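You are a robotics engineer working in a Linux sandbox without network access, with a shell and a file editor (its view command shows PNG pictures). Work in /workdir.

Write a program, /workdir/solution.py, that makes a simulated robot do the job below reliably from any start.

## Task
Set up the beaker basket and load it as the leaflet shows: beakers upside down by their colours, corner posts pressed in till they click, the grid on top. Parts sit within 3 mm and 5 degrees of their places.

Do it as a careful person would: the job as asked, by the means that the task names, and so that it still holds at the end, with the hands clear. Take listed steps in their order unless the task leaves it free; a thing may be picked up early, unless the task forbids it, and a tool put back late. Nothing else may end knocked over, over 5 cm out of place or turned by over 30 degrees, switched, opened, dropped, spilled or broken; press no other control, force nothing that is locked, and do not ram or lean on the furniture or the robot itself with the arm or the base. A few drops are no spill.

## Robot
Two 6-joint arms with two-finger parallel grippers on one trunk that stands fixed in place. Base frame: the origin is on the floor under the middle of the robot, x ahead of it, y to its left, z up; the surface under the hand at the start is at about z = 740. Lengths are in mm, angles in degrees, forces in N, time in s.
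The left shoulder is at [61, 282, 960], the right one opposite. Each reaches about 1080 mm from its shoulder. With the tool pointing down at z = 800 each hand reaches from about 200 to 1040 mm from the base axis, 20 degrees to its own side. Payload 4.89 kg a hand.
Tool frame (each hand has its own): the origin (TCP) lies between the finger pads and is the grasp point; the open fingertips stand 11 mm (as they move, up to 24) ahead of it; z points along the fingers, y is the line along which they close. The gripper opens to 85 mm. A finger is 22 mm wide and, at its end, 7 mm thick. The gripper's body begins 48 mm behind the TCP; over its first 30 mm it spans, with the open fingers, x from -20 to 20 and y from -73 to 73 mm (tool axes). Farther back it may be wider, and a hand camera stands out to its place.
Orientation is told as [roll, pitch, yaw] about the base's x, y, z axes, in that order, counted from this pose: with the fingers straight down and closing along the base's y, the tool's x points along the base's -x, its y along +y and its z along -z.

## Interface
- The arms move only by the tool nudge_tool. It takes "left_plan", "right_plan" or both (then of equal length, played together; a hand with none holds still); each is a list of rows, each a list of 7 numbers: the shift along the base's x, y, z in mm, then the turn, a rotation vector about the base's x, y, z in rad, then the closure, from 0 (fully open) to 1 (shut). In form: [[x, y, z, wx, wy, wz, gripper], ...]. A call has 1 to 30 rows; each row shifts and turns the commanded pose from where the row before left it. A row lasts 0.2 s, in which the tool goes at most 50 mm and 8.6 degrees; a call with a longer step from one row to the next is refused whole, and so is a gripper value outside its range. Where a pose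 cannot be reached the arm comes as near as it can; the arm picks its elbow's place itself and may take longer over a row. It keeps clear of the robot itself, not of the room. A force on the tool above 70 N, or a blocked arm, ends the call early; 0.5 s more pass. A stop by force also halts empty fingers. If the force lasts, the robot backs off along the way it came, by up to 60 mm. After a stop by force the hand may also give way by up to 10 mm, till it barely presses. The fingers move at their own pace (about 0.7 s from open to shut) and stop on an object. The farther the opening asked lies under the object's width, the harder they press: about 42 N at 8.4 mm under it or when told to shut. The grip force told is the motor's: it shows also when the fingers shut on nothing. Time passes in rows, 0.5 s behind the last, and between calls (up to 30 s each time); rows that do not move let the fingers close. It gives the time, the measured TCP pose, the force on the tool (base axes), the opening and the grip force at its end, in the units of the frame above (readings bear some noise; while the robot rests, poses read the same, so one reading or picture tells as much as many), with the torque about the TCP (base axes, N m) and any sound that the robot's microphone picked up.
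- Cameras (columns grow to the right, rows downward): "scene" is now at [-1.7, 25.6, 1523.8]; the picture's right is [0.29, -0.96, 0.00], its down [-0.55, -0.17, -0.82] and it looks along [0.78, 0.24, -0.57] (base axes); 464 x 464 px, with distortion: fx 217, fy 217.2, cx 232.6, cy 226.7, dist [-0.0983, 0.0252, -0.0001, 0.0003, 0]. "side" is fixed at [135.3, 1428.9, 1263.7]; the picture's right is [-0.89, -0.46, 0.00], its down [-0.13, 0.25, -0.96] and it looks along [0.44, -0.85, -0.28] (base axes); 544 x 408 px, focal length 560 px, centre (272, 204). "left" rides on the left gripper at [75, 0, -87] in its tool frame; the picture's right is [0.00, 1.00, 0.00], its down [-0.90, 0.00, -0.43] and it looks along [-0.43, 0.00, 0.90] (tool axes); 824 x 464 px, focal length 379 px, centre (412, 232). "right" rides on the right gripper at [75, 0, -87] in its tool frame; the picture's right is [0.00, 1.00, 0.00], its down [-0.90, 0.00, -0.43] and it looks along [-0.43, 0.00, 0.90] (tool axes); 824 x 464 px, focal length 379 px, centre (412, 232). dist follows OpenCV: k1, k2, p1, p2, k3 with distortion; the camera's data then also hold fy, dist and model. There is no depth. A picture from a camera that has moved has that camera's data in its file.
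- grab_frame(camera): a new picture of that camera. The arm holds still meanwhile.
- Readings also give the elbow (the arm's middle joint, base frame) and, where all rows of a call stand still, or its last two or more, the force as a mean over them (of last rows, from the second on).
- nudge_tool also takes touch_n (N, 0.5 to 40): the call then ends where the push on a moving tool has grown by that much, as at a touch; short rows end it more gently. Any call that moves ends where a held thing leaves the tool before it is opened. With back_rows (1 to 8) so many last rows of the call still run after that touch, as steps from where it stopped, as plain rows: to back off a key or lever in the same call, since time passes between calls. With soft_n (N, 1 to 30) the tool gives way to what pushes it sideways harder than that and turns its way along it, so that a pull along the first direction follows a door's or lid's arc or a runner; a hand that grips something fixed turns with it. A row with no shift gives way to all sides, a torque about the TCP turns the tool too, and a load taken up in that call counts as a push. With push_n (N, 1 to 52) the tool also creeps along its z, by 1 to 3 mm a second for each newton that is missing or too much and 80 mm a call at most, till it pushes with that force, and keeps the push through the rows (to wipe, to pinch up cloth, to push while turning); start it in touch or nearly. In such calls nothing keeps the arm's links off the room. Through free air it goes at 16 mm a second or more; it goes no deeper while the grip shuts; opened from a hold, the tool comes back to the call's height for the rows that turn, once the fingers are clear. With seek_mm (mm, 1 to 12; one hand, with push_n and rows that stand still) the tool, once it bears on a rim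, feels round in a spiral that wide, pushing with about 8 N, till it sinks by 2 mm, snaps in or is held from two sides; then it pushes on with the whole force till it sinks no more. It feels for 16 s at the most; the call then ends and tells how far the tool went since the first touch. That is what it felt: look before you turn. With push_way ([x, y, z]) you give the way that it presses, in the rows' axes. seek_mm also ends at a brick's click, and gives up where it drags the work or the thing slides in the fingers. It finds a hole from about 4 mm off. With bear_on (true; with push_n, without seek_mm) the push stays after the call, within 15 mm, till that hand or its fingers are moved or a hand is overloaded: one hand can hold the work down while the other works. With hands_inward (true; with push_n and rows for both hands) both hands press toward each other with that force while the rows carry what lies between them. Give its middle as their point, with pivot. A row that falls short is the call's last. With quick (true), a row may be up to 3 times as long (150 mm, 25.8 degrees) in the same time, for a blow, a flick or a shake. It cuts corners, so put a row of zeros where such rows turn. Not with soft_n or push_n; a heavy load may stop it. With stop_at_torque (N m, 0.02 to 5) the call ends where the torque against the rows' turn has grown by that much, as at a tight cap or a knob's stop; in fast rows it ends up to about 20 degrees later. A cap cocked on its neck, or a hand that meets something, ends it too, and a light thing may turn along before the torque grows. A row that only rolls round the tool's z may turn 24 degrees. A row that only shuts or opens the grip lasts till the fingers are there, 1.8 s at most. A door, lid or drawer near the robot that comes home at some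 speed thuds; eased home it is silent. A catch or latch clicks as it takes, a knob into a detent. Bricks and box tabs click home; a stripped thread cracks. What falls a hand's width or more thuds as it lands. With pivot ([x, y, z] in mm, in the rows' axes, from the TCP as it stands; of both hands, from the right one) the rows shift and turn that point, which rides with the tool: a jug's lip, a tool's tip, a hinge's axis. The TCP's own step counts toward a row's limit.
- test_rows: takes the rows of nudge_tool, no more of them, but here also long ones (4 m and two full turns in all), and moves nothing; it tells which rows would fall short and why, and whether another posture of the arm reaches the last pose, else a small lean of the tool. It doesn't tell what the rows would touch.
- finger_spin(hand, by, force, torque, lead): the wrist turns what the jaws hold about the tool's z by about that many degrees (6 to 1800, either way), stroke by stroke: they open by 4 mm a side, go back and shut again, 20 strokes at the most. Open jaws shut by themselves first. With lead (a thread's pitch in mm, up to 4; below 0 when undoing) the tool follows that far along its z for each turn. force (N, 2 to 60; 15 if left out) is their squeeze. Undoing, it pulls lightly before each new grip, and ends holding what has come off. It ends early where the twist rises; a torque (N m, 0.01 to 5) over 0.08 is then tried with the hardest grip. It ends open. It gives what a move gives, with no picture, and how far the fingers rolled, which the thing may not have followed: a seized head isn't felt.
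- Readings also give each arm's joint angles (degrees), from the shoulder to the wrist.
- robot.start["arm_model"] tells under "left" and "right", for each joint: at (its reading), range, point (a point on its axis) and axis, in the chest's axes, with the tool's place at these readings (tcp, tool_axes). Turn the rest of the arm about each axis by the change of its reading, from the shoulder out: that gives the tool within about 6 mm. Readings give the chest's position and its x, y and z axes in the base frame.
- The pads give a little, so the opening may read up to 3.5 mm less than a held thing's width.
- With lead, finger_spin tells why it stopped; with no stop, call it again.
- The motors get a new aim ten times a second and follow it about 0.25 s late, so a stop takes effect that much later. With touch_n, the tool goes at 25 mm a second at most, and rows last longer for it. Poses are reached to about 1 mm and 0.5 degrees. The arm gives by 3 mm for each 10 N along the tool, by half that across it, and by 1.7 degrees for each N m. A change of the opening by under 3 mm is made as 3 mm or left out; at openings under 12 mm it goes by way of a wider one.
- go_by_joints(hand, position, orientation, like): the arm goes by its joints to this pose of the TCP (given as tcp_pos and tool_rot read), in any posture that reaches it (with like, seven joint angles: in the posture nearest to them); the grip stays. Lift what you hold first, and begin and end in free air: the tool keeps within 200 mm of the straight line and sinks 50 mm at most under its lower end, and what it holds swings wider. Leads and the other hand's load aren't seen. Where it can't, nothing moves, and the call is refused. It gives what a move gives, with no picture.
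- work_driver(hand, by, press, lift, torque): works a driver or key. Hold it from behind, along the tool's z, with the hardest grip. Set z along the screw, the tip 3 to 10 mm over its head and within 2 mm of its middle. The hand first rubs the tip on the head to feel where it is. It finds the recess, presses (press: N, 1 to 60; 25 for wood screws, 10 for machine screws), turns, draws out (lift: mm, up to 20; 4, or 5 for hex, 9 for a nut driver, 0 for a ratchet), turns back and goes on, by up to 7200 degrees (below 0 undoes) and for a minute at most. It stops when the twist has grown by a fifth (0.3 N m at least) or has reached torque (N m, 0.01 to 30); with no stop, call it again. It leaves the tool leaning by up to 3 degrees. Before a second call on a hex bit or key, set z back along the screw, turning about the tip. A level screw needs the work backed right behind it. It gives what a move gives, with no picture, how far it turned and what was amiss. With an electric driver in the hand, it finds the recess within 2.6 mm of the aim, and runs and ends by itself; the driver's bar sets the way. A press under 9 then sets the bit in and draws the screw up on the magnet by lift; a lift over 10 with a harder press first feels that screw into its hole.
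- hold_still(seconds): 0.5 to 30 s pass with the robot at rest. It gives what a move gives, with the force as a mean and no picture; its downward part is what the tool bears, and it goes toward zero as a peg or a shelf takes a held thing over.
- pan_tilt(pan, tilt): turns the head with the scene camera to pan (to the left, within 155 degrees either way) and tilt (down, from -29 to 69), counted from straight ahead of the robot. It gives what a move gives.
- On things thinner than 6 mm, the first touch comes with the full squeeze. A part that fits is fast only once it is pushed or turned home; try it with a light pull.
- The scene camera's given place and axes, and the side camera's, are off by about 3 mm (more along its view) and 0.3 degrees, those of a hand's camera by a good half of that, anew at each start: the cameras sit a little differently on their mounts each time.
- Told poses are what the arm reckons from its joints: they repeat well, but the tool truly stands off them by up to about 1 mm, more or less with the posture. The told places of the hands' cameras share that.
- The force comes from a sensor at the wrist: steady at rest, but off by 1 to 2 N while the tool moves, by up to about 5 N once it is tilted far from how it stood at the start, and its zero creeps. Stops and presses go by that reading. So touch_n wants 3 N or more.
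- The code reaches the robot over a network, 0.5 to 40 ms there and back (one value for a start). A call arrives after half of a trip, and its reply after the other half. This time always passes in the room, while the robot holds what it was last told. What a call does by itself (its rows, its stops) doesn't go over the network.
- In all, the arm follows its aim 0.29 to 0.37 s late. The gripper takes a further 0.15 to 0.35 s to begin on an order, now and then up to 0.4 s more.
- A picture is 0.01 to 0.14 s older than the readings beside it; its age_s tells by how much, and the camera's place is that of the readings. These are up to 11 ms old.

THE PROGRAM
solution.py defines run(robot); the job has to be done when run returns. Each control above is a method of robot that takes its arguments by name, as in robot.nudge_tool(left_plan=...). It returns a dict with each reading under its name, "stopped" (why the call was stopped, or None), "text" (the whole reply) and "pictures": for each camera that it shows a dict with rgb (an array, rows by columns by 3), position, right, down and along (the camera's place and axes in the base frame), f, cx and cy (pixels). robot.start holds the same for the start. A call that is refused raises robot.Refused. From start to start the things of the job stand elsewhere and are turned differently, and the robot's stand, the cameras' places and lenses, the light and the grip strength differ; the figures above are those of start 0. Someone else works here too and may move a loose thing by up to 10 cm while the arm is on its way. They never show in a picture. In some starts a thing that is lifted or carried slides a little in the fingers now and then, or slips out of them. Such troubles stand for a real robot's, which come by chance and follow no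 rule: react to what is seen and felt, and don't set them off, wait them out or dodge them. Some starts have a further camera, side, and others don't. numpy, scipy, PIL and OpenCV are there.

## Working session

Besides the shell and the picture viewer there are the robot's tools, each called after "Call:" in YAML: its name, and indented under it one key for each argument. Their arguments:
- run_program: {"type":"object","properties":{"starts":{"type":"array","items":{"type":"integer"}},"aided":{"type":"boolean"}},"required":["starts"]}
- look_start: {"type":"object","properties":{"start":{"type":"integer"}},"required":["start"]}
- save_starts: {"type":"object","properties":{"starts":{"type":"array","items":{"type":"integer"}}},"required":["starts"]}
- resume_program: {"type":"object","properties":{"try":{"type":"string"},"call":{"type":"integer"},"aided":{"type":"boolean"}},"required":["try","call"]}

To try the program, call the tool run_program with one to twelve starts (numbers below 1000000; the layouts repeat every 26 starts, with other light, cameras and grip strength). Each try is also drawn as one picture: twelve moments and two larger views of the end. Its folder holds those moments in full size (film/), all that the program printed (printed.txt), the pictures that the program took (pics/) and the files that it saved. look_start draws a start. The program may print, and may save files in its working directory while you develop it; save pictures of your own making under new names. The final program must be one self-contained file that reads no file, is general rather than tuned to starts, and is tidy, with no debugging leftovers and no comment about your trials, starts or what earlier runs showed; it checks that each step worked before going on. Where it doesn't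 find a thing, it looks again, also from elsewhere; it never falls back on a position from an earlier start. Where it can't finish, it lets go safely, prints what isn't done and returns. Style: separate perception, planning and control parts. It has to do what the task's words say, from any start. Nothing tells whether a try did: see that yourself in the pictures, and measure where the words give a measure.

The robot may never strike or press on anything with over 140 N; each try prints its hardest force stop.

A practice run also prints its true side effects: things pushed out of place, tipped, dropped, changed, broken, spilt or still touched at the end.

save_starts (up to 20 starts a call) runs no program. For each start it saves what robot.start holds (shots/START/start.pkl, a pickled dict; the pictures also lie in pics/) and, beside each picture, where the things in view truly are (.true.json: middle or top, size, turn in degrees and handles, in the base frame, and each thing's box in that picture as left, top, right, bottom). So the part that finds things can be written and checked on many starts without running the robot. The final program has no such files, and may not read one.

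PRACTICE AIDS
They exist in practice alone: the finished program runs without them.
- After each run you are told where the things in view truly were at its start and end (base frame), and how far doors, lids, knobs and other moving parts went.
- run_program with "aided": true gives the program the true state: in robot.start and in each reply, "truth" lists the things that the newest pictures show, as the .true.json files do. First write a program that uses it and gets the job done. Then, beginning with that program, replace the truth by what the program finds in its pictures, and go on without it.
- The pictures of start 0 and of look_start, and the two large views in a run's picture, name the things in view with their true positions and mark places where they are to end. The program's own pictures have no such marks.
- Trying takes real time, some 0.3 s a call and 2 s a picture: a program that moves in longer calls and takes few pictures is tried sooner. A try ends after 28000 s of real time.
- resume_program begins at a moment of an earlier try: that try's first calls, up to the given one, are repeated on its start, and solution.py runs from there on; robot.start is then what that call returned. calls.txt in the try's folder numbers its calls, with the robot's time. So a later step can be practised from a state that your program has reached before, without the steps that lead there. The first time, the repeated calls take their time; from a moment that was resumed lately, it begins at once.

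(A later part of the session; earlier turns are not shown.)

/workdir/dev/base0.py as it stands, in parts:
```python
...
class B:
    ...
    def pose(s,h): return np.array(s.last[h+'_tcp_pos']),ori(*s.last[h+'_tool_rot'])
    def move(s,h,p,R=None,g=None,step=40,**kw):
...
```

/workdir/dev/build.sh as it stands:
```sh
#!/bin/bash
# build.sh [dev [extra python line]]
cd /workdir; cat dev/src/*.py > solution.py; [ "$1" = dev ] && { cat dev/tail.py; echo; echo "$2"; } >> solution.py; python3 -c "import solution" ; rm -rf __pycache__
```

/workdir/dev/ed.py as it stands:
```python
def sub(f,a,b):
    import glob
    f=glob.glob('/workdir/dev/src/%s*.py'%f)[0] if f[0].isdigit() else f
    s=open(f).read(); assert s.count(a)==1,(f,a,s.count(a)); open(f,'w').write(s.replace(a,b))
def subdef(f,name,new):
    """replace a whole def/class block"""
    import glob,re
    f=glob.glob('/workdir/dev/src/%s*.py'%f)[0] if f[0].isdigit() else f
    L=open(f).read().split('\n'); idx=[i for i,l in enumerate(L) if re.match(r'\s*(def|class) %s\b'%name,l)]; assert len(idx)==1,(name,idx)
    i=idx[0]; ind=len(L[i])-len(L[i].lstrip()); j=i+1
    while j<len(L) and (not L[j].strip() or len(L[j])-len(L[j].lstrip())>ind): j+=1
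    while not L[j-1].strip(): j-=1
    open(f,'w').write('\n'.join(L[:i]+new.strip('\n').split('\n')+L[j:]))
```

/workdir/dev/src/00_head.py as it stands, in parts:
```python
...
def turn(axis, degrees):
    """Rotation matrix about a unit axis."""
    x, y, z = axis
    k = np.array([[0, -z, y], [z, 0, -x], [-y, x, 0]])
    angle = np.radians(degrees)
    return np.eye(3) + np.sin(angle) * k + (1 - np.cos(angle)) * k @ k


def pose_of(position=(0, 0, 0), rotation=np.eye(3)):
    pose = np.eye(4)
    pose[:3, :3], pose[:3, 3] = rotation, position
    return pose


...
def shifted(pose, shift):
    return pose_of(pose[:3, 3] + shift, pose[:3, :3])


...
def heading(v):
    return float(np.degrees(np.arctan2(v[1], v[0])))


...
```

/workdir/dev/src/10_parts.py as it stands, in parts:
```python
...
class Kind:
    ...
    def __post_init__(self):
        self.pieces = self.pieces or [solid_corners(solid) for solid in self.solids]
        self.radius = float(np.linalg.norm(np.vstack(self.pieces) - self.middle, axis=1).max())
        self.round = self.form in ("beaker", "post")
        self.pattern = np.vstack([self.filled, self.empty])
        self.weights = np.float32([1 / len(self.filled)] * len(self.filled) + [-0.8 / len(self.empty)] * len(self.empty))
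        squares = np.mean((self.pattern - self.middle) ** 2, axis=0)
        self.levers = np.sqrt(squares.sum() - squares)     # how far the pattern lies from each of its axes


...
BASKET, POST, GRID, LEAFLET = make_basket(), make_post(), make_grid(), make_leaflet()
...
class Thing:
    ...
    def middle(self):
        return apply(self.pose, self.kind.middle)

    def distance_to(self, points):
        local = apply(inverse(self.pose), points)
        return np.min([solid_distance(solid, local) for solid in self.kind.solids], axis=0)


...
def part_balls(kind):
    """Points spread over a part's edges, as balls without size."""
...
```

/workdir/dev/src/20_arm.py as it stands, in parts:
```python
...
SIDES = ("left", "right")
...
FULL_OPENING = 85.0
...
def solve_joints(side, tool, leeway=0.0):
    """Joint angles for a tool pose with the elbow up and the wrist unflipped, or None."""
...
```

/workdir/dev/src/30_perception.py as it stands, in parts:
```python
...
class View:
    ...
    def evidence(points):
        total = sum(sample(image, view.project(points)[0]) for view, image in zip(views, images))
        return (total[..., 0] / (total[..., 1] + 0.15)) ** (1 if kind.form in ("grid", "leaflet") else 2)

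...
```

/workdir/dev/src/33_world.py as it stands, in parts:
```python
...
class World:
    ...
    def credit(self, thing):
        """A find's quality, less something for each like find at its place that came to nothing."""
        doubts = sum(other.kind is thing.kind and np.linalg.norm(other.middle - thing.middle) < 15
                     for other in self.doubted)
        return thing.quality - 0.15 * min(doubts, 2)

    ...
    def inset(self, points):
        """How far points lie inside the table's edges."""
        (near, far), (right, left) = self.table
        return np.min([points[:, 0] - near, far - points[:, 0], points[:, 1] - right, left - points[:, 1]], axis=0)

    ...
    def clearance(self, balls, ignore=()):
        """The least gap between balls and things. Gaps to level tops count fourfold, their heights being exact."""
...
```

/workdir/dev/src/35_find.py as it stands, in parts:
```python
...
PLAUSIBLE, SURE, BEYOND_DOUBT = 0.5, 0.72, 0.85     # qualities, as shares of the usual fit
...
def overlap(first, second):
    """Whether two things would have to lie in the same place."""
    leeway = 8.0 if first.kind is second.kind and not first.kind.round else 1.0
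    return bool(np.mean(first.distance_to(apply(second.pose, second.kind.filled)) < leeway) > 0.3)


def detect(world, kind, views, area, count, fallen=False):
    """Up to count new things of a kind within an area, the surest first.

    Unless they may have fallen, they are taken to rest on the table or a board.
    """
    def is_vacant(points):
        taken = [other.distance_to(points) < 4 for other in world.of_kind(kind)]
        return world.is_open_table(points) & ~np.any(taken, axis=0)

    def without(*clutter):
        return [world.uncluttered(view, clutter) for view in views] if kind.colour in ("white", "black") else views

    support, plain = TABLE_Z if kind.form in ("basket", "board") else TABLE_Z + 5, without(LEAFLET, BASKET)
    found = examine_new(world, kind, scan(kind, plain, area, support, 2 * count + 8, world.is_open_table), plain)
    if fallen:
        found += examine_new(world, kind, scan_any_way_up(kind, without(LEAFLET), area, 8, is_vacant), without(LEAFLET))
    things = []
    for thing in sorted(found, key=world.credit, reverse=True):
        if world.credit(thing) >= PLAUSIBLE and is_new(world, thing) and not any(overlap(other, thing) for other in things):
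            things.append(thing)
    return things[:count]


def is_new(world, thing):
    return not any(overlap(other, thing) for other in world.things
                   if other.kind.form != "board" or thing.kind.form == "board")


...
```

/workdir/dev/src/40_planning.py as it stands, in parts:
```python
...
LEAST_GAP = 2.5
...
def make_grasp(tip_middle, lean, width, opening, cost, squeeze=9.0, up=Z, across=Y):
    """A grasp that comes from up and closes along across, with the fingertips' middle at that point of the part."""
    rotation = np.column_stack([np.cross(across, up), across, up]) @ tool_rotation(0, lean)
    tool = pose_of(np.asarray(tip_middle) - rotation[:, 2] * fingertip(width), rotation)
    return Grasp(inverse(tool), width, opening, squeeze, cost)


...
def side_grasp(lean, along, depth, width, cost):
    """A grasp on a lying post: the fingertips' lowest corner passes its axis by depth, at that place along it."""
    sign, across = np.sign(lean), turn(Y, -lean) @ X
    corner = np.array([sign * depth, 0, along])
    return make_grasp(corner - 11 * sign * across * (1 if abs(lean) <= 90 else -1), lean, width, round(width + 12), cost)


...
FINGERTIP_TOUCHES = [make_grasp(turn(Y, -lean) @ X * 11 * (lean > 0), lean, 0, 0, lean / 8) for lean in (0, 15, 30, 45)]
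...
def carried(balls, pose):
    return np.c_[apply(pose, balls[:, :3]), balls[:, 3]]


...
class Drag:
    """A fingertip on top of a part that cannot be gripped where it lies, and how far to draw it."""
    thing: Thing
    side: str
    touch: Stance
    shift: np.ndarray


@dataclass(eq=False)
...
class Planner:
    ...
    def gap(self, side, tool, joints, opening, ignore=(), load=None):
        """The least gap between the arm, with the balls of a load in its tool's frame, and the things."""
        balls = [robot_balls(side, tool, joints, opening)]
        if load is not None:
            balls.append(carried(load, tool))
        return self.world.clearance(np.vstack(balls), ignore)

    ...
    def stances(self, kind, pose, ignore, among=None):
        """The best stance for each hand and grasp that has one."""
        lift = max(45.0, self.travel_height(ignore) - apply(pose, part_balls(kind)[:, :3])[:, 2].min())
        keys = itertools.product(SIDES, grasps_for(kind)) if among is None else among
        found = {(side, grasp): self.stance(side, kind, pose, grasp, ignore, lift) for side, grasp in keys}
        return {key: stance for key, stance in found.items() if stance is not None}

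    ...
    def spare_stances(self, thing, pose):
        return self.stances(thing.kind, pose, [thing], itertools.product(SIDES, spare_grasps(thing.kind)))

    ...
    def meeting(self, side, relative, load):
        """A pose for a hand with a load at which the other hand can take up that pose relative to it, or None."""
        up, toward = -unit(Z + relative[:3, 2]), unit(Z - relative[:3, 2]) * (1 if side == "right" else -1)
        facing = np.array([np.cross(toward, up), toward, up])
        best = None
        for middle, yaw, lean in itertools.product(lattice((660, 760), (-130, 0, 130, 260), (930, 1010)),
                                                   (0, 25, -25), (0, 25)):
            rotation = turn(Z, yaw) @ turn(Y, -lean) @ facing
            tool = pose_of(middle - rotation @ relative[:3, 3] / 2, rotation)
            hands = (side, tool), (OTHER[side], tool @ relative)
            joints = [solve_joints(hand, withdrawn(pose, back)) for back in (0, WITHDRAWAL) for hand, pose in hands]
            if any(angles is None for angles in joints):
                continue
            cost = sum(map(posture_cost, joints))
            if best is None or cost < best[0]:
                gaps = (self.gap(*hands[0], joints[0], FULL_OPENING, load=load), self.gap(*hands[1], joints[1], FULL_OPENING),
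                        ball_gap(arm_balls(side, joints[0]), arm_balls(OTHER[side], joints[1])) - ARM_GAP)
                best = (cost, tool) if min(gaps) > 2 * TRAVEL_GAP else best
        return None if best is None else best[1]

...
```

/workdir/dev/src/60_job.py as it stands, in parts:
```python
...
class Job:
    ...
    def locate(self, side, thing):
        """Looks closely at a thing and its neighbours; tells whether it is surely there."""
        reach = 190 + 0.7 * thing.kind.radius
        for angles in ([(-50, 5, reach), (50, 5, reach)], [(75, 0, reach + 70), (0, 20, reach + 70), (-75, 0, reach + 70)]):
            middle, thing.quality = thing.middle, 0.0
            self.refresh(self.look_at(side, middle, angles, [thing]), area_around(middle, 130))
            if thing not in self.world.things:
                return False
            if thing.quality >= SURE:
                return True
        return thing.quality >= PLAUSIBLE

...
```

```bash
cd /workdir && cat dev/src/20_arm* dev/src/30_perception*
```

```text
# ======================================================================================
# The robot's build
# ======================================================================================

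SIDES = ("left", "right")
OTHER = {"left": "right", "right": "left"}
TOOL_DOWN = np.diag([-1.0, 1.0, -1.0])
MIRROR = np.array([1.0, -1.0, 1.0])
SHOULDER = np.array([60.0, 420.0, 960.0])           # of the left arm; the right one is its mirror image
UPPER_ARM, FOREARM, ARM_OFFSET, WRIST_LINK, WRIST_TO_TCP = 425.0, 392.2, 133.5, 100.0, 242.0
JOINT_LOW = np.array([-100.0, -40.0, 15.0, -25.0, 22.0, -168.0])
JOINT_HIGH = np.array([70.0, 108.0, 150.0, 250.0, 158.0, 168.0])
FULL_OPENING = 85.0


def tool_rotation(yaw, lean=0.0):
    """Fingers down, then leaned about their closing line so that they point toward the heading yaw."""
    return turn(Z, yaw) @ turn(Y, -lean) @ TOOL_DOWN


def mirrored(pose):
    return pose_of(pose[:3, 3] * MIRROR, pose[:3, :3] * np.outer(MIRROR, MIRROR))


def shoulder_of(side):
    return SHOULDER if side == "left" else SHOULDER * MIRROR


def nearer_side(point):
    return "left" if point[1] > 30 else "right"


def arm_chain(side, joints):
    """The tool's pose and the points where the arm's links meet, for six joint angles."""
    q1, q2, q3, q4, q5, q6 = joints
    plane = turn(Z, -q1)
    elbow = turn(Y, q2) @ Z * UPPER_ARM
    wrist = elbow + turn(Y, q2 + q3) @ Z * FOREARM
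    link = turn(Y, q2 + q3 - q4)
    rotation = link @ turn(X, q5 - 90) @ turn(Z, q6) @ TOOL_DOWN
    aside = -Y * ARM_OFFSET
    centre = wrist + aside + link[:, 0] * WRIST_LINK
    points = np.array([aside, elbow + aside, elbow, wrist, wrist + aside, centre]) @ plane.T + SHOULDER
    tool = pose_of(plane @ (centre + rotation[:, 2] * WRIST_TO_TCP) + SHOULDER, plane @ rotation)
    return (tool, points) if side == "left" else (mirrored(tool), points * MIRROR)


def solve_joints(side, tool, leeway=0.0):
    """Joint angles for a tool pose with the elbow up and the wrist unflipped, or None."""
    if side == "right":
        tool = mirrored(tool)
    centre = tool[:3, 3] - tool[:3, 2] * WRIST_TO_TCP - SHOULDER
    span = np.hypot(centre[0], centre[1])
    if span < 2 * ARM_OFFSET:
        return None
    q1 = -heading(centre) - np.degrees(np.arcsin(ARM_OFFSET / span))
    back = turn(Z, q1)
    centre, rotation = back @ centre, back @ tool[:3, :3]
    pitch = np.degrees(np.arctan2(-rotation[0, 2], -rotation[2, 2]))
    q5 = 90 + np.degrees(np.arcsin(np.clip(rotation[1, 2], -1, 1)))
    link = turn(Y, pitch)
    q6 = heading((link @ turn(X, q5 - 90)).T @ -rotation[:, 0])
    wrist = centre - link[:, 0] * WRIST_LINK
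    bend = (wrist[0] ** 2 + wrist[2] ** 2 - UPPER_ARM ** 2 - FOREARM ** 2) / (2 * UPPER_ARM * FOREARM)
    if abs(bend) > 1:
        return None
    q3 = np.arccos(bend)
    q2 = np.arctan2(wrist[0], wrist[2]) - np.arctan2(FOREARM * np.sin(q3), UPPER_ARM + FOREARM * bend)
    q2, q3 = np.degrees([q2, q3])
    joints = np.array([q1, q2, q3, q2 + q3 - pitch, q5, q6])
    return joints if np.all(joints >= JOINT_LOW - leeway) and np.all(joints <= JOINT_HIGH + leeway) else None


def arm_balls(side, joints):
    """Balls (x, y, z, radius) that cover the arm from its shoulder to the wrist's last joint."""
    points = arm_chain(side, joints)[1]
    links = zip(points[:-1], points[1:], (68, 68, 52, 55, 55), (7, 3, 9, 4, 4))
    return np.vstack([np.c_[np.linspace(a, b, count), np.full(count, radius)] for a, b, radius, count in links])


def fingertip(opening):
    """How far the fingertips stand ahead of the TCP."""
    return float(np.interp(opening, [0, 18, 30, 45, 60, 73, 85], [24.3, 24.4, 23.7, 22.0, 19.0, 15.4, 11.0]))


def finger_pieces(opening):
    """Convex pieces (their corners, in the tool's frame) that cover both fingers."""
    tip, half = fingertip(opening), opening / 2
    pad = np.vstack([lattice((-11, 11), (half, half + 7.5), (tip, tip - 38)),
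                     lattice((-8, 8), (half + 14,), (tip - 6, tip - 38))])
    knuckle = np.vstack([lattice((-14, 14), (half, half + 18), (tip - 38,)),
                         lattice((-20, 20), (half - 1, half + 16), (tip - 44,)),
                         lattice((-20, 20), (6, 22), (-80,))])
    lever = np.vstack([lattice((-8, 8), (half, half + 33), (tip - 42,)), lattice((-8, 8), (8, 72), (-70,))])
    return [piece * flip for piece in (pad, knuckle, lever) for flip in (1, MIRROR)]


@lru_cache(maxsize=None)
def hand_balls(opening):
    """Balls (x, y, z, radius, in the tool's frame) that cover the fingers, the gripper and its camera."""
    tip, half = fingertip(opening), opening / 2
    across = (-9.5, -4.75, 0, 4.75, 9.5)
    finger = [(lattice(across, (half + 1.5, half + 6), tip - np.array([1.2, 6, 12, 19, 27, 36])), 1.6),
              (lattice((-4, 4), (half + 10,), tip - np.array([10, 17, 25, 33])), 4.0),
              (lattice((-10, 10), (half + 7,), (tip - 48,)), 9.5),
              (np.linspace((0, half + 23, tip - 49), (0, half * 0.25 + 54, -68), 4), 11.0),
              (lattice((0,), (14,), (-66,)), 20.0),
              (lattice((0,), (25, 52), (-85,)), 22.0)]
    body = [(lattice((0,), (0,), (-125, -150, -175, -205)), 43.0),
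            (lattice((-42,), (0,), (-98, -112)), 21.0),
            (lattice((84,), (0,), (-100,)), 21.0),
            (lattice((58,), (0,), (-116,)), 14.0)]
    groups = finger + [(points * MIRROR, radius) for points, radius in finger] + body
    return np.vstack([np.c_[points, np.full(len(points), radius)] for points, radius in groups])


# ======================================================================================
# Perception
# ======================================================================================

WORK_AREA = ((500.0, 1200.0), (-520.0, 860.0))
TABLE_CHROMA = np.array([0.03, -0.13])              # log(red / green), log(blue / green) in neutral light
STANDING_COLOURS = ("red", "blue", "yellow", "green")     # of things that may hide others


class Camera:
    """What has been learnt about a hand's camera: its mounting error and its colour cast."""

    def __init__(self):
        self.correction = np.eye(4)
        self.cast = np.zeros(2)


class View:
    """One picture of a hand's camera."""

    def __init__(self, picture, camera, grippers, other_arm):
        """grippers are the (tool pose, opening) of both hands; other_arm are balls that cover the other arm."""
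        self.rgb = np.asarray(picture["rgb"])
        self.told = pose_of(picture["position"], Rotation.from_matrix(
            np.array([picture[key] for key in ("right", "down", "along")]).T).as_matrix())
        self.focal = float(picture["f"])
        self.centre = np.array([picture["cx"], picture["cy"]]) - 0.5
        self.camera = camera
        self.maps = {}
        covered = np.zeros(self.rgb.shape[:2], np.uint8)
        for tool, opening in grippers:
            size = 1 + 2 * round(0.5 + self.scale_at(tool[:3, 3]))
            covered |= cv2.dilate(self.silhouette(finger_pieces(opening), tool), np.ones((size, size), np.uint8))
        for ball in other_arm[other_arm[:, 3] > 12]:
            pixel, depth = self.project(ball[:3])
            if depth > ball[3]:
                cv2.circle(covered, tuple(int(v) for v in pixel), int(4 + 1.2 * self.focal * ball[3] / depth), 1, -1)
        self.clear = 1 - covered

    @property
    def pose(self):
        return self.told @ self.camera.correction

    def project(self, points, pose=None):
        """Pixels and depths of points in the base frame."""
        local = apply(inverse(self.pose if pose is None else pose), points)
        depth = local[..., 2]
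        return local[..., :2] / np.maximum(depth, 1.0)[..., None] * self.focal + self.centre, depth

    def scale_at(self, point):
        """Pixels per mm."""
        return self.focal / max(float(self.project(point)[1]), 80.0)

    def sees(self, points):
        """The share of the points that lie in the picture and not behind the robot."""
        pixels, depths = self.project(points)
        return float(np.mean(sample(self.clear, pixels[None])[0] * (depths > 25)))

    def entry(self, solids, pose, pixels):
        """The depths at which the rays through pixels meet solids that stand at the pose."""
        relative = inverse(pose) @ self.pose
        rays = np.c_[(pixels - self.centre) / self.focal, np.ones(len(pixels))] @ relative[:3, :3].T
        return np.min([solid_entry(solid, relative[:3, 3], rays) for solid in solids], axis=0, initial=np.inf)

    def sparse_pixels(self, mask):
        return np.argwhere(mask[::3, ::3])[:, ::-1] * 3

    def without(self, pixels):
        """A copy that disregards these sparse pixels and their neighbours."""
        mask = np.zeros_like(self.clear)
        mask[pixels[:, 1], pixels[:, 0]] = 1
        view = copy.copy(self)
        view.clear = self.clear * (1 - cv2.dilate(mask, np.ones((7, 7), np.uint8)))
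        return view

    def silhouette(self, pieces, pose):
        mask = np.zeros(self.rgb.shape[:2], np.uint8)
        for piece in pieces:
            pixels, depth = self.project(apply(pose, piece))
            if depth.min() > 10:
                cv2.fillConvexPoly(mask, cv2.convexHull(np.round(pixels * 8).astype(np.int32)), 1, shift=3)
        return mask

    def chroma(self):
        smooth = cv2.GaussianBlur(self.rgb.astype(np.float32), (0, 0), 0.8)
        red, green, blue = cv2.split(np.log(smooth + 8))
        cast = self.camera.cast
        return red - green - float(cast[0]), blue - green - float(cast[1]), smooth.max(2)

    def colour_map(self, colour):
        if colour not in self.maps:
            self.maps[colour] = np.round(255 * colour_score(colour, *self.chroma())).astype(np.uint8)
        return self.maps[colour]

    def shows(self, colour):
        """For each pixel, how well it fits the colour (0 to 1)."""
        return self.colour_map(colour).astype(np.float32) / 255

    def open_to(self, colour):
        """Where a thing of that colour would be seen, if it were there."""
        hiding = [self.colour_map(other) for other in STANDING_COLOURS if other != colour and colour != "ink"]
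        return (self.clear * (255 - np.max(hiding, axis=0, initial=0))).astype(np.float32) / 255


def background(level):
    """A picture's brightness with the small dark things taken out."""
    return cv2.morphologyEx(level, cv2.MORPH_CLOSE, np.ones((75, 75), np.uint8)) + 1


def colour_score(colour, redness, blueness, level):
    if colour == "red":
        return ramp(redness, 0.2, 0.42) * ramp(blueness - 0.1 * redness, -0.55, -0.4)
    if colour == "blue":
        return ramp(blueness, 0.18, 0.32)
    if colour == "yellow":
        return ramp(blueness, -0.33, -0.55) * ramp(redness, -0.2, -0.08) * ramp(redness, 0.6, 0.4)
    if colour == "green":
        return ramp(blueness, -0.13, -0.26) * ramp(redness, -0.15, -0.3)
    if colour == "teal":
        return ramp(redness, -0.2, -0.35) * ramp(np.abs(blueness - 0.02), 0.22, 0.14)
    if colour == "ink":
        darkest = level * np.exp(-np.abs(redness) - np.abs(blueness))
        paper = background(darkest)
        return ramp(darkest / paper, 0.75, 0.55) * ramp(paper, 60, 90)
    neutral = ramp(redness, -0.32, -0.2) * ramp(redness, 0.28, 0.15) * ramp(np.abs(blueness), 0.3, 0.2)
    coolness = blueness - redness
    if colour == "beige":
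        return ramp(np.abs(redness), 0.25, 0.15) * ramp(coolness, -0.07, -0.11) * ramp(level, 70, 100)
    if colour == "grey":
        return neutral * ramp(coolness, -0.03, 0.04) * ramp(level, 240, 215)
    if colour == "black":
        plain = neutral * ramp(level, 105, 70) * ramp(coolness, -0.18, -0.09)
        mirroring = ramp(level / background(level), 0.36, 0.26) * ramp(np.abs(blueness), 0.2, 0.12) * (redness < 0)
        return np.maximum(plain, mirroring * ramp(cv2.blur(plain, (31, 31)), 0.06, 0.16))
    return neutral * ramp(coolness, -0.125, -0.09) * ramp(coolness, 0.095, 0.06) * ramp(level, 65, 90)


def sample(image, pixels):
    """Bilinear look-up at a 2-D array of pixel positions; zero outside the picture."""
    return cv2.remap(image, pixels.astype(np.float32), None, cv2.INTER_LINEAR)


def balance_colours(camera, views):
    """Takes the camera's colour cast from the table top, the commonest pale colour in the work area."""
    points = lattice(np.arange(590, 940, 6), np.arange(-400, 700, 6), (TABLE_Z,))
    found = []
    for view in views:
        pixels = view.project(points)[0][None]
        redness, blueness, level = (sample(plane, pixels)[0] for plane in view.chroma())
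        pale = (np.abs(redness) < 0.22) & (blueness > -0.36) & (blueness < 0.08) & (level > 120) & (level < 248)
        found.append(np.c_[redness, blueness][pale])
    found = np.vstack(found)
    if len(found) > 100:
        warmth = found[:, 0] - found[:, 1]
        warm = found[np.abs(warmth - np.percentile(warmth, 75)) < 0.04]
        camera.cast = camera.cast + np.median(warm, axis=0) - TABLE_CHROMA
        for view in views:
            view.maps.clear()


# ---- Coarse search: slide the part's colour pattern through the space that the views carve out ----

def colour_evidence(kind, views, blur=1.3):
    """A function that tells, for a 2-D array of points, how well the views agree that they have the kind's colour."""
    images = []
    for view in views:
        known = view.open_to(kind.colour)
        images.append(cv2.GaussianBlur(np.dstack([view.shows(kind.colour) * known, known]), (0, 0), blur))

    def evidence(points):
        total = sum(sample(image, view.project(points)[0]) for view, image in zip(views, images))
        return (total[..., 0] / (total[..., 1] + 0.15)) ** (1 if kind.form in ("grid", "leaflet") else 2)

    return evidence


def scan(kind, views, area, support, count, allowed=None, cell=3.0):
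    """The best rough poses of a thing that rests at a height, within the allowed places of an area: (score, pose)."""
    margin = int((kind.radius + 25) / cell)
    xs, ys = (np.arange(low - margin * cell, high + margin * cell, cell) for low, high in area)
    plane = np.stack(np.meshgrid(xs, ys, [0.0], indexing="ij"), -1)[:, :, 0]
    evidence = colour_evidence(kind, views)
    layer = lru_cache(maxsize=None)(lambda index: evidence(plane + Z * index * cell))
    shape = (len(xs) - 2 * margin, len(ys) - 2 * margin)
    best, choice, options = np.zeros(shape, np.float32), np.zeros(shape, int), []
    for rest, height, yaws in kind.rests:
        for yaw in yaws:
            rotation = turn(Z, yaw) @ rest
            centred = pose_of(Z * (support + height) - (rotation @ kind.middle) * (1, 1, 0), rotation)
            score = np.zeros(shape, np.float32)
            cells = np.round(apply(centred, kind.pattern) / cell).astype(int) + (margin, margin, 0)
            for (i, j, k), weight in zip(cells, kind.weights):
                score += layer(k)[i:i + shape[0], j:j + shape[1]] * weight
            choice[score > best] = len(options)
            best = np.maximum(best, score)
            options.append(centred)
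    if allowed is not None:
        best *= allowed(plane[margin:-margin, margin:-margin].reshape(-1, 3)).reshape(shape)
    peaks = np.argwhere((best == cv2.dilate(best, np.ones((9, 9), np.uint8))) & (best > 0.14))
    peaks = sorted(peaks, key=lambda at: -best[tuple(at)])[:count]
    return [(float(best[i, j]), shifted(options[choice[i, j]], (xs[i + margin], ys[j + margin], 0)))
            for i, j in peaks]


def scan_any_way_up(kind, views, area, count, allowed):
    """Like scan, for a thing that has fallen and may lie at any tilt and height: a random search that narrows down."""
    random = np.random.default_rng(0)
    heights = TABLE_Z + np.arange(2, 135, 5)
    space = lattice(np.arange(*area[0], 5), np.arange(*area[1], 5), heights)
    space = space[colour_evidence(kind, views, 2.5)(space.reshape(-1, len(heights), 3)).ravel() > 0.5]
    space = space[allowed(space)]
    if not len(space):
        return []

    def scores_of(middles, rotations):
        return evidence(middles[:, None] + kind.pattern @ rotations.transpose(0, 2, 1) - (rotations @ kind.middle)[:, None]) @ kind.weights

    tilts = {"grid": (35, 35), "divider": (30, 180)}.get(kind.form, (90, 180))
    middles = random.choice(space, 6000)
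    rotations = Rotation.from_euler("ZYX", random.uniform(-1, 1, (6000, 3)) * (180, *tilts), degrees=True).as_matrix()
    for blur, kept in ((6.0, 200), (3.0, 120), (1.3, 60)):
        evidence = colour_evidence(kind, views, blur)
        scores = scores_of(middles, rotations)
        order = np.argsort(-scores)[:kept]
        middles, rotations, scores = middles[order], rotations[order], scores[order]
        for spread in np.geomspace(1.5 * blur, 0.4 * blur, 60):
            steps = random.normal(0, spread, (2, kept, 3))
            moved, turned = middles + steps[0], rotations @ Rotation.from_rotvec(steps[1] / kind.levers).as_matrix()
            new = scores_of(moved, turned)
            better = new > scores
            middles[better], rotations[better], scores[better] = moved[better], turned[better], new[better]
    found = []
    for index in np.argsort(-scores):
        pose = pose_of(middles[index] - rotations[index] @ kind.middle, rotations[index])
        if scores[index] > 0.14 and all(sum(mismatch(kind, pose, other)) > 15 for _, other in found):
            found.append((float(scores[index]), pose))
    return found[:count]


# ---- Fine fit: pull the part's outline onto the edges in the pictures ----

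def outline(kind, pose, view, spacing=3.0):
    """Points on the part's outline in a view (in its own frame) and their outward normals in the picture."""
    rims, fences = [], []
    for piece in kind.pieces:
        pixels, depth = view.project(apply(pose, piece))
        if depth.min() < 25:
            continue
        ring = cv2.convexHull(pixels.astype(np.float32), returnPoints=False)[:, 0]
        following = np.roll(ring, -1)
        sides = pixels[following] - pixels[ring]
        lengths = np.linalg.norm(sides, axis=1) + 1e-9
        normals = sides[:, ::-1] * (1, -1) / lengths[:, None]
        ends = np.cumsum(lengths)
        stations = np.arange(0, ends[-1], max(spacing, ends[-1] / 400))
        side = np.searchsorted(ends, stations)
        share = 1 - (ends[side] - stations) / lengths[side]
        near, far = depth[ring[side]], depth[following[side]]
        share = (share * near / (share * near + (1 - share) * far))[:, None]
        rims.append((piece[ring[side]] * (1 - share) + piece[following[side]] * share, normals[side],
                     np.full(len(side), len(fences))))
        fences.append((normals, np.sum(normals * pixels[ring], axis=1)))
    if not rims:
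        return np.zeros((0, 3)), np.zeros((0, 2))
    points, normals, owner = (np.concatenate(column) for column in zip(*rims))
    beside = view.project(apply(pose, points))[0] + normals
    outside = np.ones(len(points), bool)
    for index, (fence, offsets) in enumerate(fences):
        outside &= (owner == index) | ((beside @ fence.T - offsets).max(1) > 0.5)
    return points[outside], normals[outside]


def top_edges(kind, pose, view):
    """Like outline, for the sharp edges of the part's top face."""
    points, outward = kind.edges
    pixels, depth = view.project(apply(pose, points))
    along = view.project(apply(pose, points + np.cross(Z, outward) * 0.1))[0] - pixels
    normals = along[:, ::-1] * (1, -1) / (np.linalg.norm(along, axis=1, keepdims=True) + 1e-9)
    normals *= np.sign(np.sum(normals * (view.project(apply(pose, points + outward))[0] - pixels), 1))[:, None]
    return points[depth > 25], normals[depth > 25]


@dataclass
class EdgeMatch:
    view: View
    points: np.ndarray           # on the part, in its frame
    normals: np.ndarray
    targets: np.ndarray          # the edge pixels found for them
    expected: int                # how many points should have found an edge

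    def errors(self, pose, camera_pose=None):
        pixels = self.view.project(apply(pose, self.points), camera_pose)[0]
        return np.sum((pixels - self.targets) * self.normals, axis=1)


def match_edges(kind, pose, view, reach, sharp=False):
    """Looks for the part's edges up to reach pixels to either side of where the pose puts them."""
    points, normals = top_edges(kind, pose, view) if sharp else outline(kind, pose, view)
    pixels = view.project(apply(pose, points))[0]
    seen = np.all((pixels > 3) & (pixels < np.array(view.rgb.shape[1::-1]) - 4), axis=1)
    known = view.open_to(kind.colour)
    if seen.any():
        seen[seen] = ((sample(known, (pixels - 3 * normals)[seen][None])[0] > 0.5)
                      & (sample(view.clear, (pixels + 2 * normals)[seen][None])[0] > 0))
    points, normals, pixels = points[seen], normals[seen], pixels[seen]
    if not len(points):
        return EdgeMatch(view, points, normals, pixels, 0)
    stations = np.arange(-np.ceil(reach) - 3, np.ceil(reach) + 3.1, 0.5)
    probes = pixels[:, None] + normals[:, None] * stations[None, :, None]
    rgb, colour = sample(view.rgb.astype(np.float32), probes), sample(view.shows(kind.colour), probes)
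    slope = np.linalg.norm(rgb[:, 6:-4] - rgb[:, 4:-6], axis=2)
    before, peak, after = slope[:, :-2], slope[:, 1:-1], slope[:, 2:]
    inner, outer = (colour[:, 1:-11] + colour[:, 3:-9]) / 2, (colour[:, 9:-3] + colour[:, 11:-1]) / 2
    contrast = inner if sharp else inner - outer
    stations = stations[6:-6]
    merit = contrast * np.sqrt(peak) * np.exp(-(stations / reach) ** 2)
    faint = np.maximum(5, 0.13 * np.linalg.norm(rgb[:, 6:-6], axis=2) * (kind.colour == "black"))     # as a shadow's
    merit *= (peak >= before) & (peak >= after) & (peak > faint) & (contrast > 0.3)
    rows, best = np.arange(len(points)), merit.argmax(1)
    found = merit[rows, best] > 0
    bulge = np.maximum((2 * peak - before - after)[rows, best], 1e-6)
    offsets = stations[best] + np.clip(0.25 * (after - before)[rows, best] / bulge, -0.25, 0.25)
    blends = np.minimum(inner, outer)[:, len(stations) // 2] > 0.6
    expected = len(points) if sharp else int(len(points) - 0.6 * np.sum(blends & ~found))
    return EdgeMatch(view, points[found], normals[found], (pixels + normals * offsets[:, None])[found], expected)


def fit(kind, pose, views, slack, reaches, sharp=False, axes=np.eye(3)):
    """Refines a pose.

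    slack is how far the given pose may be off, as three shifts (mm) and three turns (degrees) in the
    given axes; reaches are the search widths (mm) of the successive rounds.
    """
    basis = np.kron(np.eye(2), axes) * np.concatenate([slack[:3], np.radians(slack[3:])])
    about_middle = pose @ pose_of(kind.middle)

    def posed(state):
        return displaced(about_middle, basis @ state) @ pose_of(np.negative(kind.middle))

    state = np.zeros(6)
    for reach in reaches:
        widths = [max(2.0, reach * view.scale_at(about_middle[:3, 3])) for view in views]
        matches = [match_edges(kind, posed(state), view, width, sharp) for view, width in zip(views, widths)]
        if sum(len(m.points) for m in matches) < 8:
            break
        scale = np.concatenate([np.full(len(m.points), width / 3.5) for m, width in zip(matches, widths)])
        for _ in range(3):
            trials = [posed(state + nudge) for nudge in np.vstack([np.zeros(6), 1e-3 * np.eye(6)])]
            errors = np.array([np.concatenate([m.errors(trial) for m in matches]) for trial in trials])
            slopes = (errors[1:] - errors[0]) / 1e-3
            weighted = slopes * 0.5 / (1 + (errors[0] / scale) ** 2) ** 2
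            state -= np.linalg.solve(weighted @ slopes.T + np.eye(6), weighted @ errors[0] + state)
    return posed(state)


def edge_share(kind, pose, views, sharp=False):
    """How much of the part's visible outline lies on edges; each view may be off a little by itself."""
    hits = expected = 0
    for view in views:
        own = fit(kind, pose, [view], np.array([0.7, 0.7, 0.7, 0.15, 0.15, 0.15]), (3.0,), sharp)
        scale = view.scale_at(apply(pose, kind.middle))
        match = match_edges(kind, own, view, max(2.0, 1.5 * scale), sharp)
        hits += np.sum(np.abs(match.errors(own)) < max(1.2, 0.7 * scale))
        expected += match.expected
    return float(hits / max(expected, 25))


def colour_share(kind, pose, views):
    """How much of the part's visible silhouette has the part's colour."""
    shown = area = 0.0
    for view in views:
        inside = view.silhouette(kind.pieces, pose) * view.open_to(kind.colour)
        shown, area = shown + np.sum(inside * view.shows(kind.colour)), area + np.sum(inside)
    return float(shown / max(area, 60.0))
```

```bash
cd /workdir && awk 'length>120 {print FILENAME": "FNR": "length}' dev/src/*.py; cat dev/t_plan.py
```

```text
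dev/src/10_parts.py: 91: 121
dev/src/30_perception.py: 216: 139
dev/src/35_find.py: 88: 124
dev/src/40_planning.py: 46: 121
dev/src/40_planning.py: 289: 145
dev/src/40_planning.py: 306: 131
dev/src/40_planning.py: 355: 126
dev/src/60_job.py: 183: 124
exec(open('/workdir/dev/off.py').read())
for arg in sys.argv[1:]:
    r,call,name=arg.split(':'); kind=next(k for n,k in KINDS.items() if name in n)
    w,N=world_at(r,int(call)); pl=Planner(w)
    for t in w.loose([kind]):
        if kind.form=='divider' and t.pose[2,2]>.99: continue
        t0=time.time(); m=pl.next_move([t],seats_of(w,kind)); print(arg,t.middle,t.pose[:3,2],'%.1fs'%(time.time()-t0))
        if not m: print('  picks',[(k[0][0],gname(k[1])) for k in pl.stances(kind,t.pose,[t],itertools.product(SIDES,grasps_for(kind)+spare_grasps(kind)))][:10])
        if isinstance(m,Drag): print('   drag',m.side,m.touch.tool[:3,3],m.touch.tool[:3,2],m.shift); continue
        while m:
            print('  ',m.side,inverse(m.grasp.hold)[:3,3],'w%.0f b%.0f'%(m.grasp.width,m.grasp.bearing),'pick',m.pick.tool[:3,3],m.pick.tool[:3,2],'c%.1f'%m.pick.cost,'place',m.place.tool[:3,3],m.place.tool[:3,2],bool(m.seat)); m=m.onward
```

```bash
cd /workdir && cp -r dev/src dev/src_v17 && cat > /tmp/e.py <<'EOF'
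exec(open('/workdir/dev/ed.py').read())
sub('10','''        self.weights = np.float32([1 / len(self.filled)] * len(self.filled) + [-0.8 / len(self.empty)] * len(self.empty))
''','''        counts = np.array([len(self.filled), len(self.empty)])
        self.weights = np.repeat(np.float32((1.0, -0.8) / counts), counts)
''')
sub('30','''        return evidence(middles[:, None] + kind.pattern @ rotations.transpose(0, 2, 1) - (rotations @ kind.middle)[:, None]) @ kind.weights
''','''        return evidence(middles[:, None] + (kind.pattern - kind.middle) @ rotations.transpose(0, 2, 1)) @ kind.weights
''')
sub('35','''    for thing in sorted(found, key=world.credit, reverse=True):
        if world.credit(thing) >= PLAUSIBLE and is_new(world, thing) and not any(overlap(other, thing) for other in things):
            things.append(thing)
''','''    for thing in sorted(found, key=world.credit, reverse=True):
        is_double = any(overlap(other, thing) for other in things)
        if world.credit(thing) >= PLAUSIBLE and is_new(world, thing) and not is_double:
            things.append(thing)
''')
sub('40','''    corner = np.array([sign * depth, 0, along])
    return make_grasp(corner - 11 * sign * across * (1 if abs(lean) <= 90 else -1), lean, width, round(width + 12), cost)
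''','''    tip_middle = np.array([sign * depth, 0, along]) - 11 * sign * across * (1 if abs(lean) <= 90 else -1)
    return make_grasp(tip_middle, lean, width, round(width + 12), cost)
''')
subdef('40','drag','''
    def slides(self, thing):
        """The shifts by which a lying thing can be drawn without meeting another. Round things only go lengthwise."""
        kind = thing.kind
        if kind.round and abs(thing.pose[2, 2]) < 0.35:
            yaws = heading(thing.pose[:3, 2]) + np.array([0, 180])
        elif kind.form == "divider" and abs(thing.pose[2, 1]) > 0.6:
            yaws = heading(thing.pose[:3, 0]) + np.arange(0, 360, 30)
        else:
            return []
        balls = carried(part_balls(kind), shifted(thing.pose, Z * 1.5))
        allowed = min(self.world.clearance(balls, [thing]), 2.0) - 1.0
        shifts = []
        for yaw in yaws:
            for length in range(10, 101, 10):
                shift = turn(Z, yaw) @ X * length
                if (self.world.clearance(carried(balls, pose_of(shift)), [thing]) < allowed
                        or self.world.inset(thing.middle[None] + shift)[0] < 45):
                    break
                if length % 20 == 0:
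                    shifts.append(shift)
        return shifts

    def drag(self, thing):
        """A way to draw a lying thing with a fingertip to where there is room to grip it, or None."""
        def is_free(side, tool):
            joints = solve_joints(side, tool)
            return joints is not None and self.gap(side, tool, joints, 0, [thing]) >= LEAST_GAP

        column = thing.middle + Z * np.arange(40, 0, -0.5)[:, None]
        top = column[np.argmax(thing.distance_to(column) < 0.5)]
        touches = self.stances(POST, pose_of(top), [thing], itertools.product(SIDES, FINGERTIP_TOUCHES))
        drags = []
        for shift in self.slides(thing):
            there = shifted(thing.pose, shift)
            takes = len(self.stances(thing.kind, there, [thing]) | self.spare_stances(thing, there))
            for (side, grasp), touch in touches.items():
                if takes and all(is_free(side, shifted(touch.tool, shift * share)) for share in (0.25, 0.5, 0.75, 1)):
                    cost = grasp.cost + touch.cost + np.linalg.norm(shift) / 30 - 3 * np.log(takes)
                    drags.append(Drag(thing, side, touch, shift, cost))
        return min(drags, key=lambda move: move.cost, default=None)
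''')
sub('40','''    touch: Stance
    shift: np.ndarray
''','''    touch: Stance
    shift: np.ndarray
    cost: float
''')
sub('40','''                gaps = (self.gap(*hands[0], joints[0], FULL_OPENING, load=load), self.gap(*hands[1], joints[1], FULL_OPENING),
''','''                gaps = (self.gap(*hands[0], joints[0], FULL_OPENING, load=load),
                        self.gap(*hands[1], joints[1], FULL_OPENING),
''')
sub('60','''        for angles in ([(-50, 5, reach), (50, 5, reach)], [(75, 0, reach + 70), (0, 20, reach + 70), (-75, 0, reach + 70)]):
''','''        close = [(-50, 5, reach), (50, 5, reach)]
        wider = [(75, 0, reach + 70), (0, 20, reach + 70), (-75, 0, reach + 70)]
        for angles in (close, wider):
''')
EOF
python3 /tmp/e.py && awk 'length>120 {print FILENAME": "FNR": "length}' dev/src/*.py; dev/build.sh dev "MAX_TROUBLES=5; DROP={'divider':0.5,'beaker':0.25,'post':0.35,'grid':0.5,'max':1,'far':420}" && cat dev/off.py | head -60
```

```text
import sys,glob,time; sys.path.insert(0,'/workdir/dev')
from util import datasets,dataset
for f in sorted(glob.glob('/workdir/dev/src/[0-6]*.py')): exec(compile(open(f).read(),f,'exec'))
np.set_printoptions(precision=2,suppress=True,linewidth=200)
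def views_of(f):
    data,T=dataset(f); cams={s:Camera() for s in SIDES}; V=[]
    for tag,s,tool,w,p in data:
        v=View(p,cams[s],[(tool,w)],np.zeros((0,4))); v.tag=tag; v.side=s; V.append(v)
    for s in SIDES: balance_colours(cams[s],[v for v in V if v.side==s and v.tag=='survey'])
    return V,cams,T
def overlay(v,things,k=1,crop=None,sharp=False):
    im=cv2.resize(v.rgb[:,:,::-1],None,fx=k,fy=k,interpolation=cv2.INTER_CUBIC)
    for kind,pose in things:
        pts=(top_edges(kind,pose,v) if sharp else outline(kind,pose,v))[0]
        if kind.form=='leaflet': pts=kind.filled
        for p in v.project(apply(pose,pts))[0]:
            if abs(p).max()<3000: cv2.circle(im,tuple(np.round((p+.5)*k-.5).astype(int).tolist()),0 if kind.form!='leaflet' else 2,(255,0,255))
    return im
import util,pickle,os
CAM_R=np.array([[0,1,0],[-0.9026,0,-0.4305],[-0.4305,0,0.9026]]).T
KINDS={k.name:k for k in [BASKET,POST,GRID,LEAFLET,LONG_DIVIDER,SHORT_DIVIDER,BEAKER_BOARD,GRID_BOARD,*BEAKERS.values()]}
def pic_view(path,cam,width=85):
    p=util.load(path); R=np.array([p[k] for k in('right','down','along')]).T
    tool=pose_of(p['position'],Rotation.from_matrix(R).as_matrix())@inverse(pose_of((75,0,-87),Rotation.from_matrix(CAM_R).as_matrix()))
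    return View(p,cam,[(tool,width)],np.zeros((0,4)))
def world_of(note):
    w=World(); w.things=[Thing(KINDS[k],p,placed=pl) for k,p,pl in note['world']]; return w
def survey_of(run):
    N=pickle.load(open(run+'/notes.pkl','rb')); N=N['notes'] if isinstance(N,dict) else N
    fs=[f for f in sorted(glob.glob(run+'/pics/*.png')) if '/000_' not in f]; cams={s:Camera() for s in SIDES}
    V=[]
    for f in fs[:19]:
        s='left' if 'left' in f[-10:] else 'right'; v=pic_view(f,cams[s]); v.side=s; v.file=f; V.append(v)
    w=world_of(N[0]); S=V[:9]
    for s in SIDES:
        balance_colours(cams[s],[v for v in S if v.side==s])
    if os.path.exists(run+'/cal.pkl'): 
        for s,c in pickle.load(open(run+'/cal.pkl','rb')).items(): cams[s].correction=c
    else:
        for s in SIDES: calibrate(cams[s],[v for v in V[10:] if v.side==s],w.basket.pose,True)
        pickle.dump({s:cams[s].correction for s in SIDES},open(run+'/cal.pkl','wb'))
    w.table=find_table(S)
    return V,w,N[0]['truth']
def pic_of_call(run):
    ns=[int(l.split()[0]) for l in open(run+'/calls.txt') if 'grab_frame' in l]
    return dict(zip(ns,[f for f in sorted(glob.glob(run+'/pics/*.png'),key=lambda f:int(os.path.basename(f).split('_')[0])) if '/000_' not in f]))
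def note_view(run,n):
    cam=Camera(); cam.correction=n['corr']; cam.cast=n['cast']
    return View(util.load(pic_of_call(run)[n['n']]),cam,n['tool'],n['width'])
KINDS['board']=BARE_BOARD
def notes_of(run): return pickle.load(open(run+'/notes.pkl','rb'))
def view_of(run,n,P=None):
    cam=Camera(); cam.correction=n['corr']; cam.cast=n['cast']
    v=View(util.load((P or pic_of_call(run))[n['n']]),cam,[(n['tool'],n['width'])]+([n['other']] if 'other' in n else [(n['load'][3],{'post':18,'divider':4,'grid':12,'beaker':46}[KINDS[n['load'][1]].form])] if n['load'] else []),n['balls']); v.n=n['n']; return v
def views_before(run,call,count):
    N=[n for n in notes_of(run)[:-1] if n['n']<=call][-count:]; P=pic_of_call(run)
    w=world_of(N[-1]); w.table=N[-1]['table']
    return [view_of(run,n,P) for n in N],w,N[-1]
def crop_on(v,things,point,half=60,k=4,sharp=False):
    im=overlay(v,things,k,sharp=sharp); c=(v.project(point)[0]*k).astype(int); h=half*k
```

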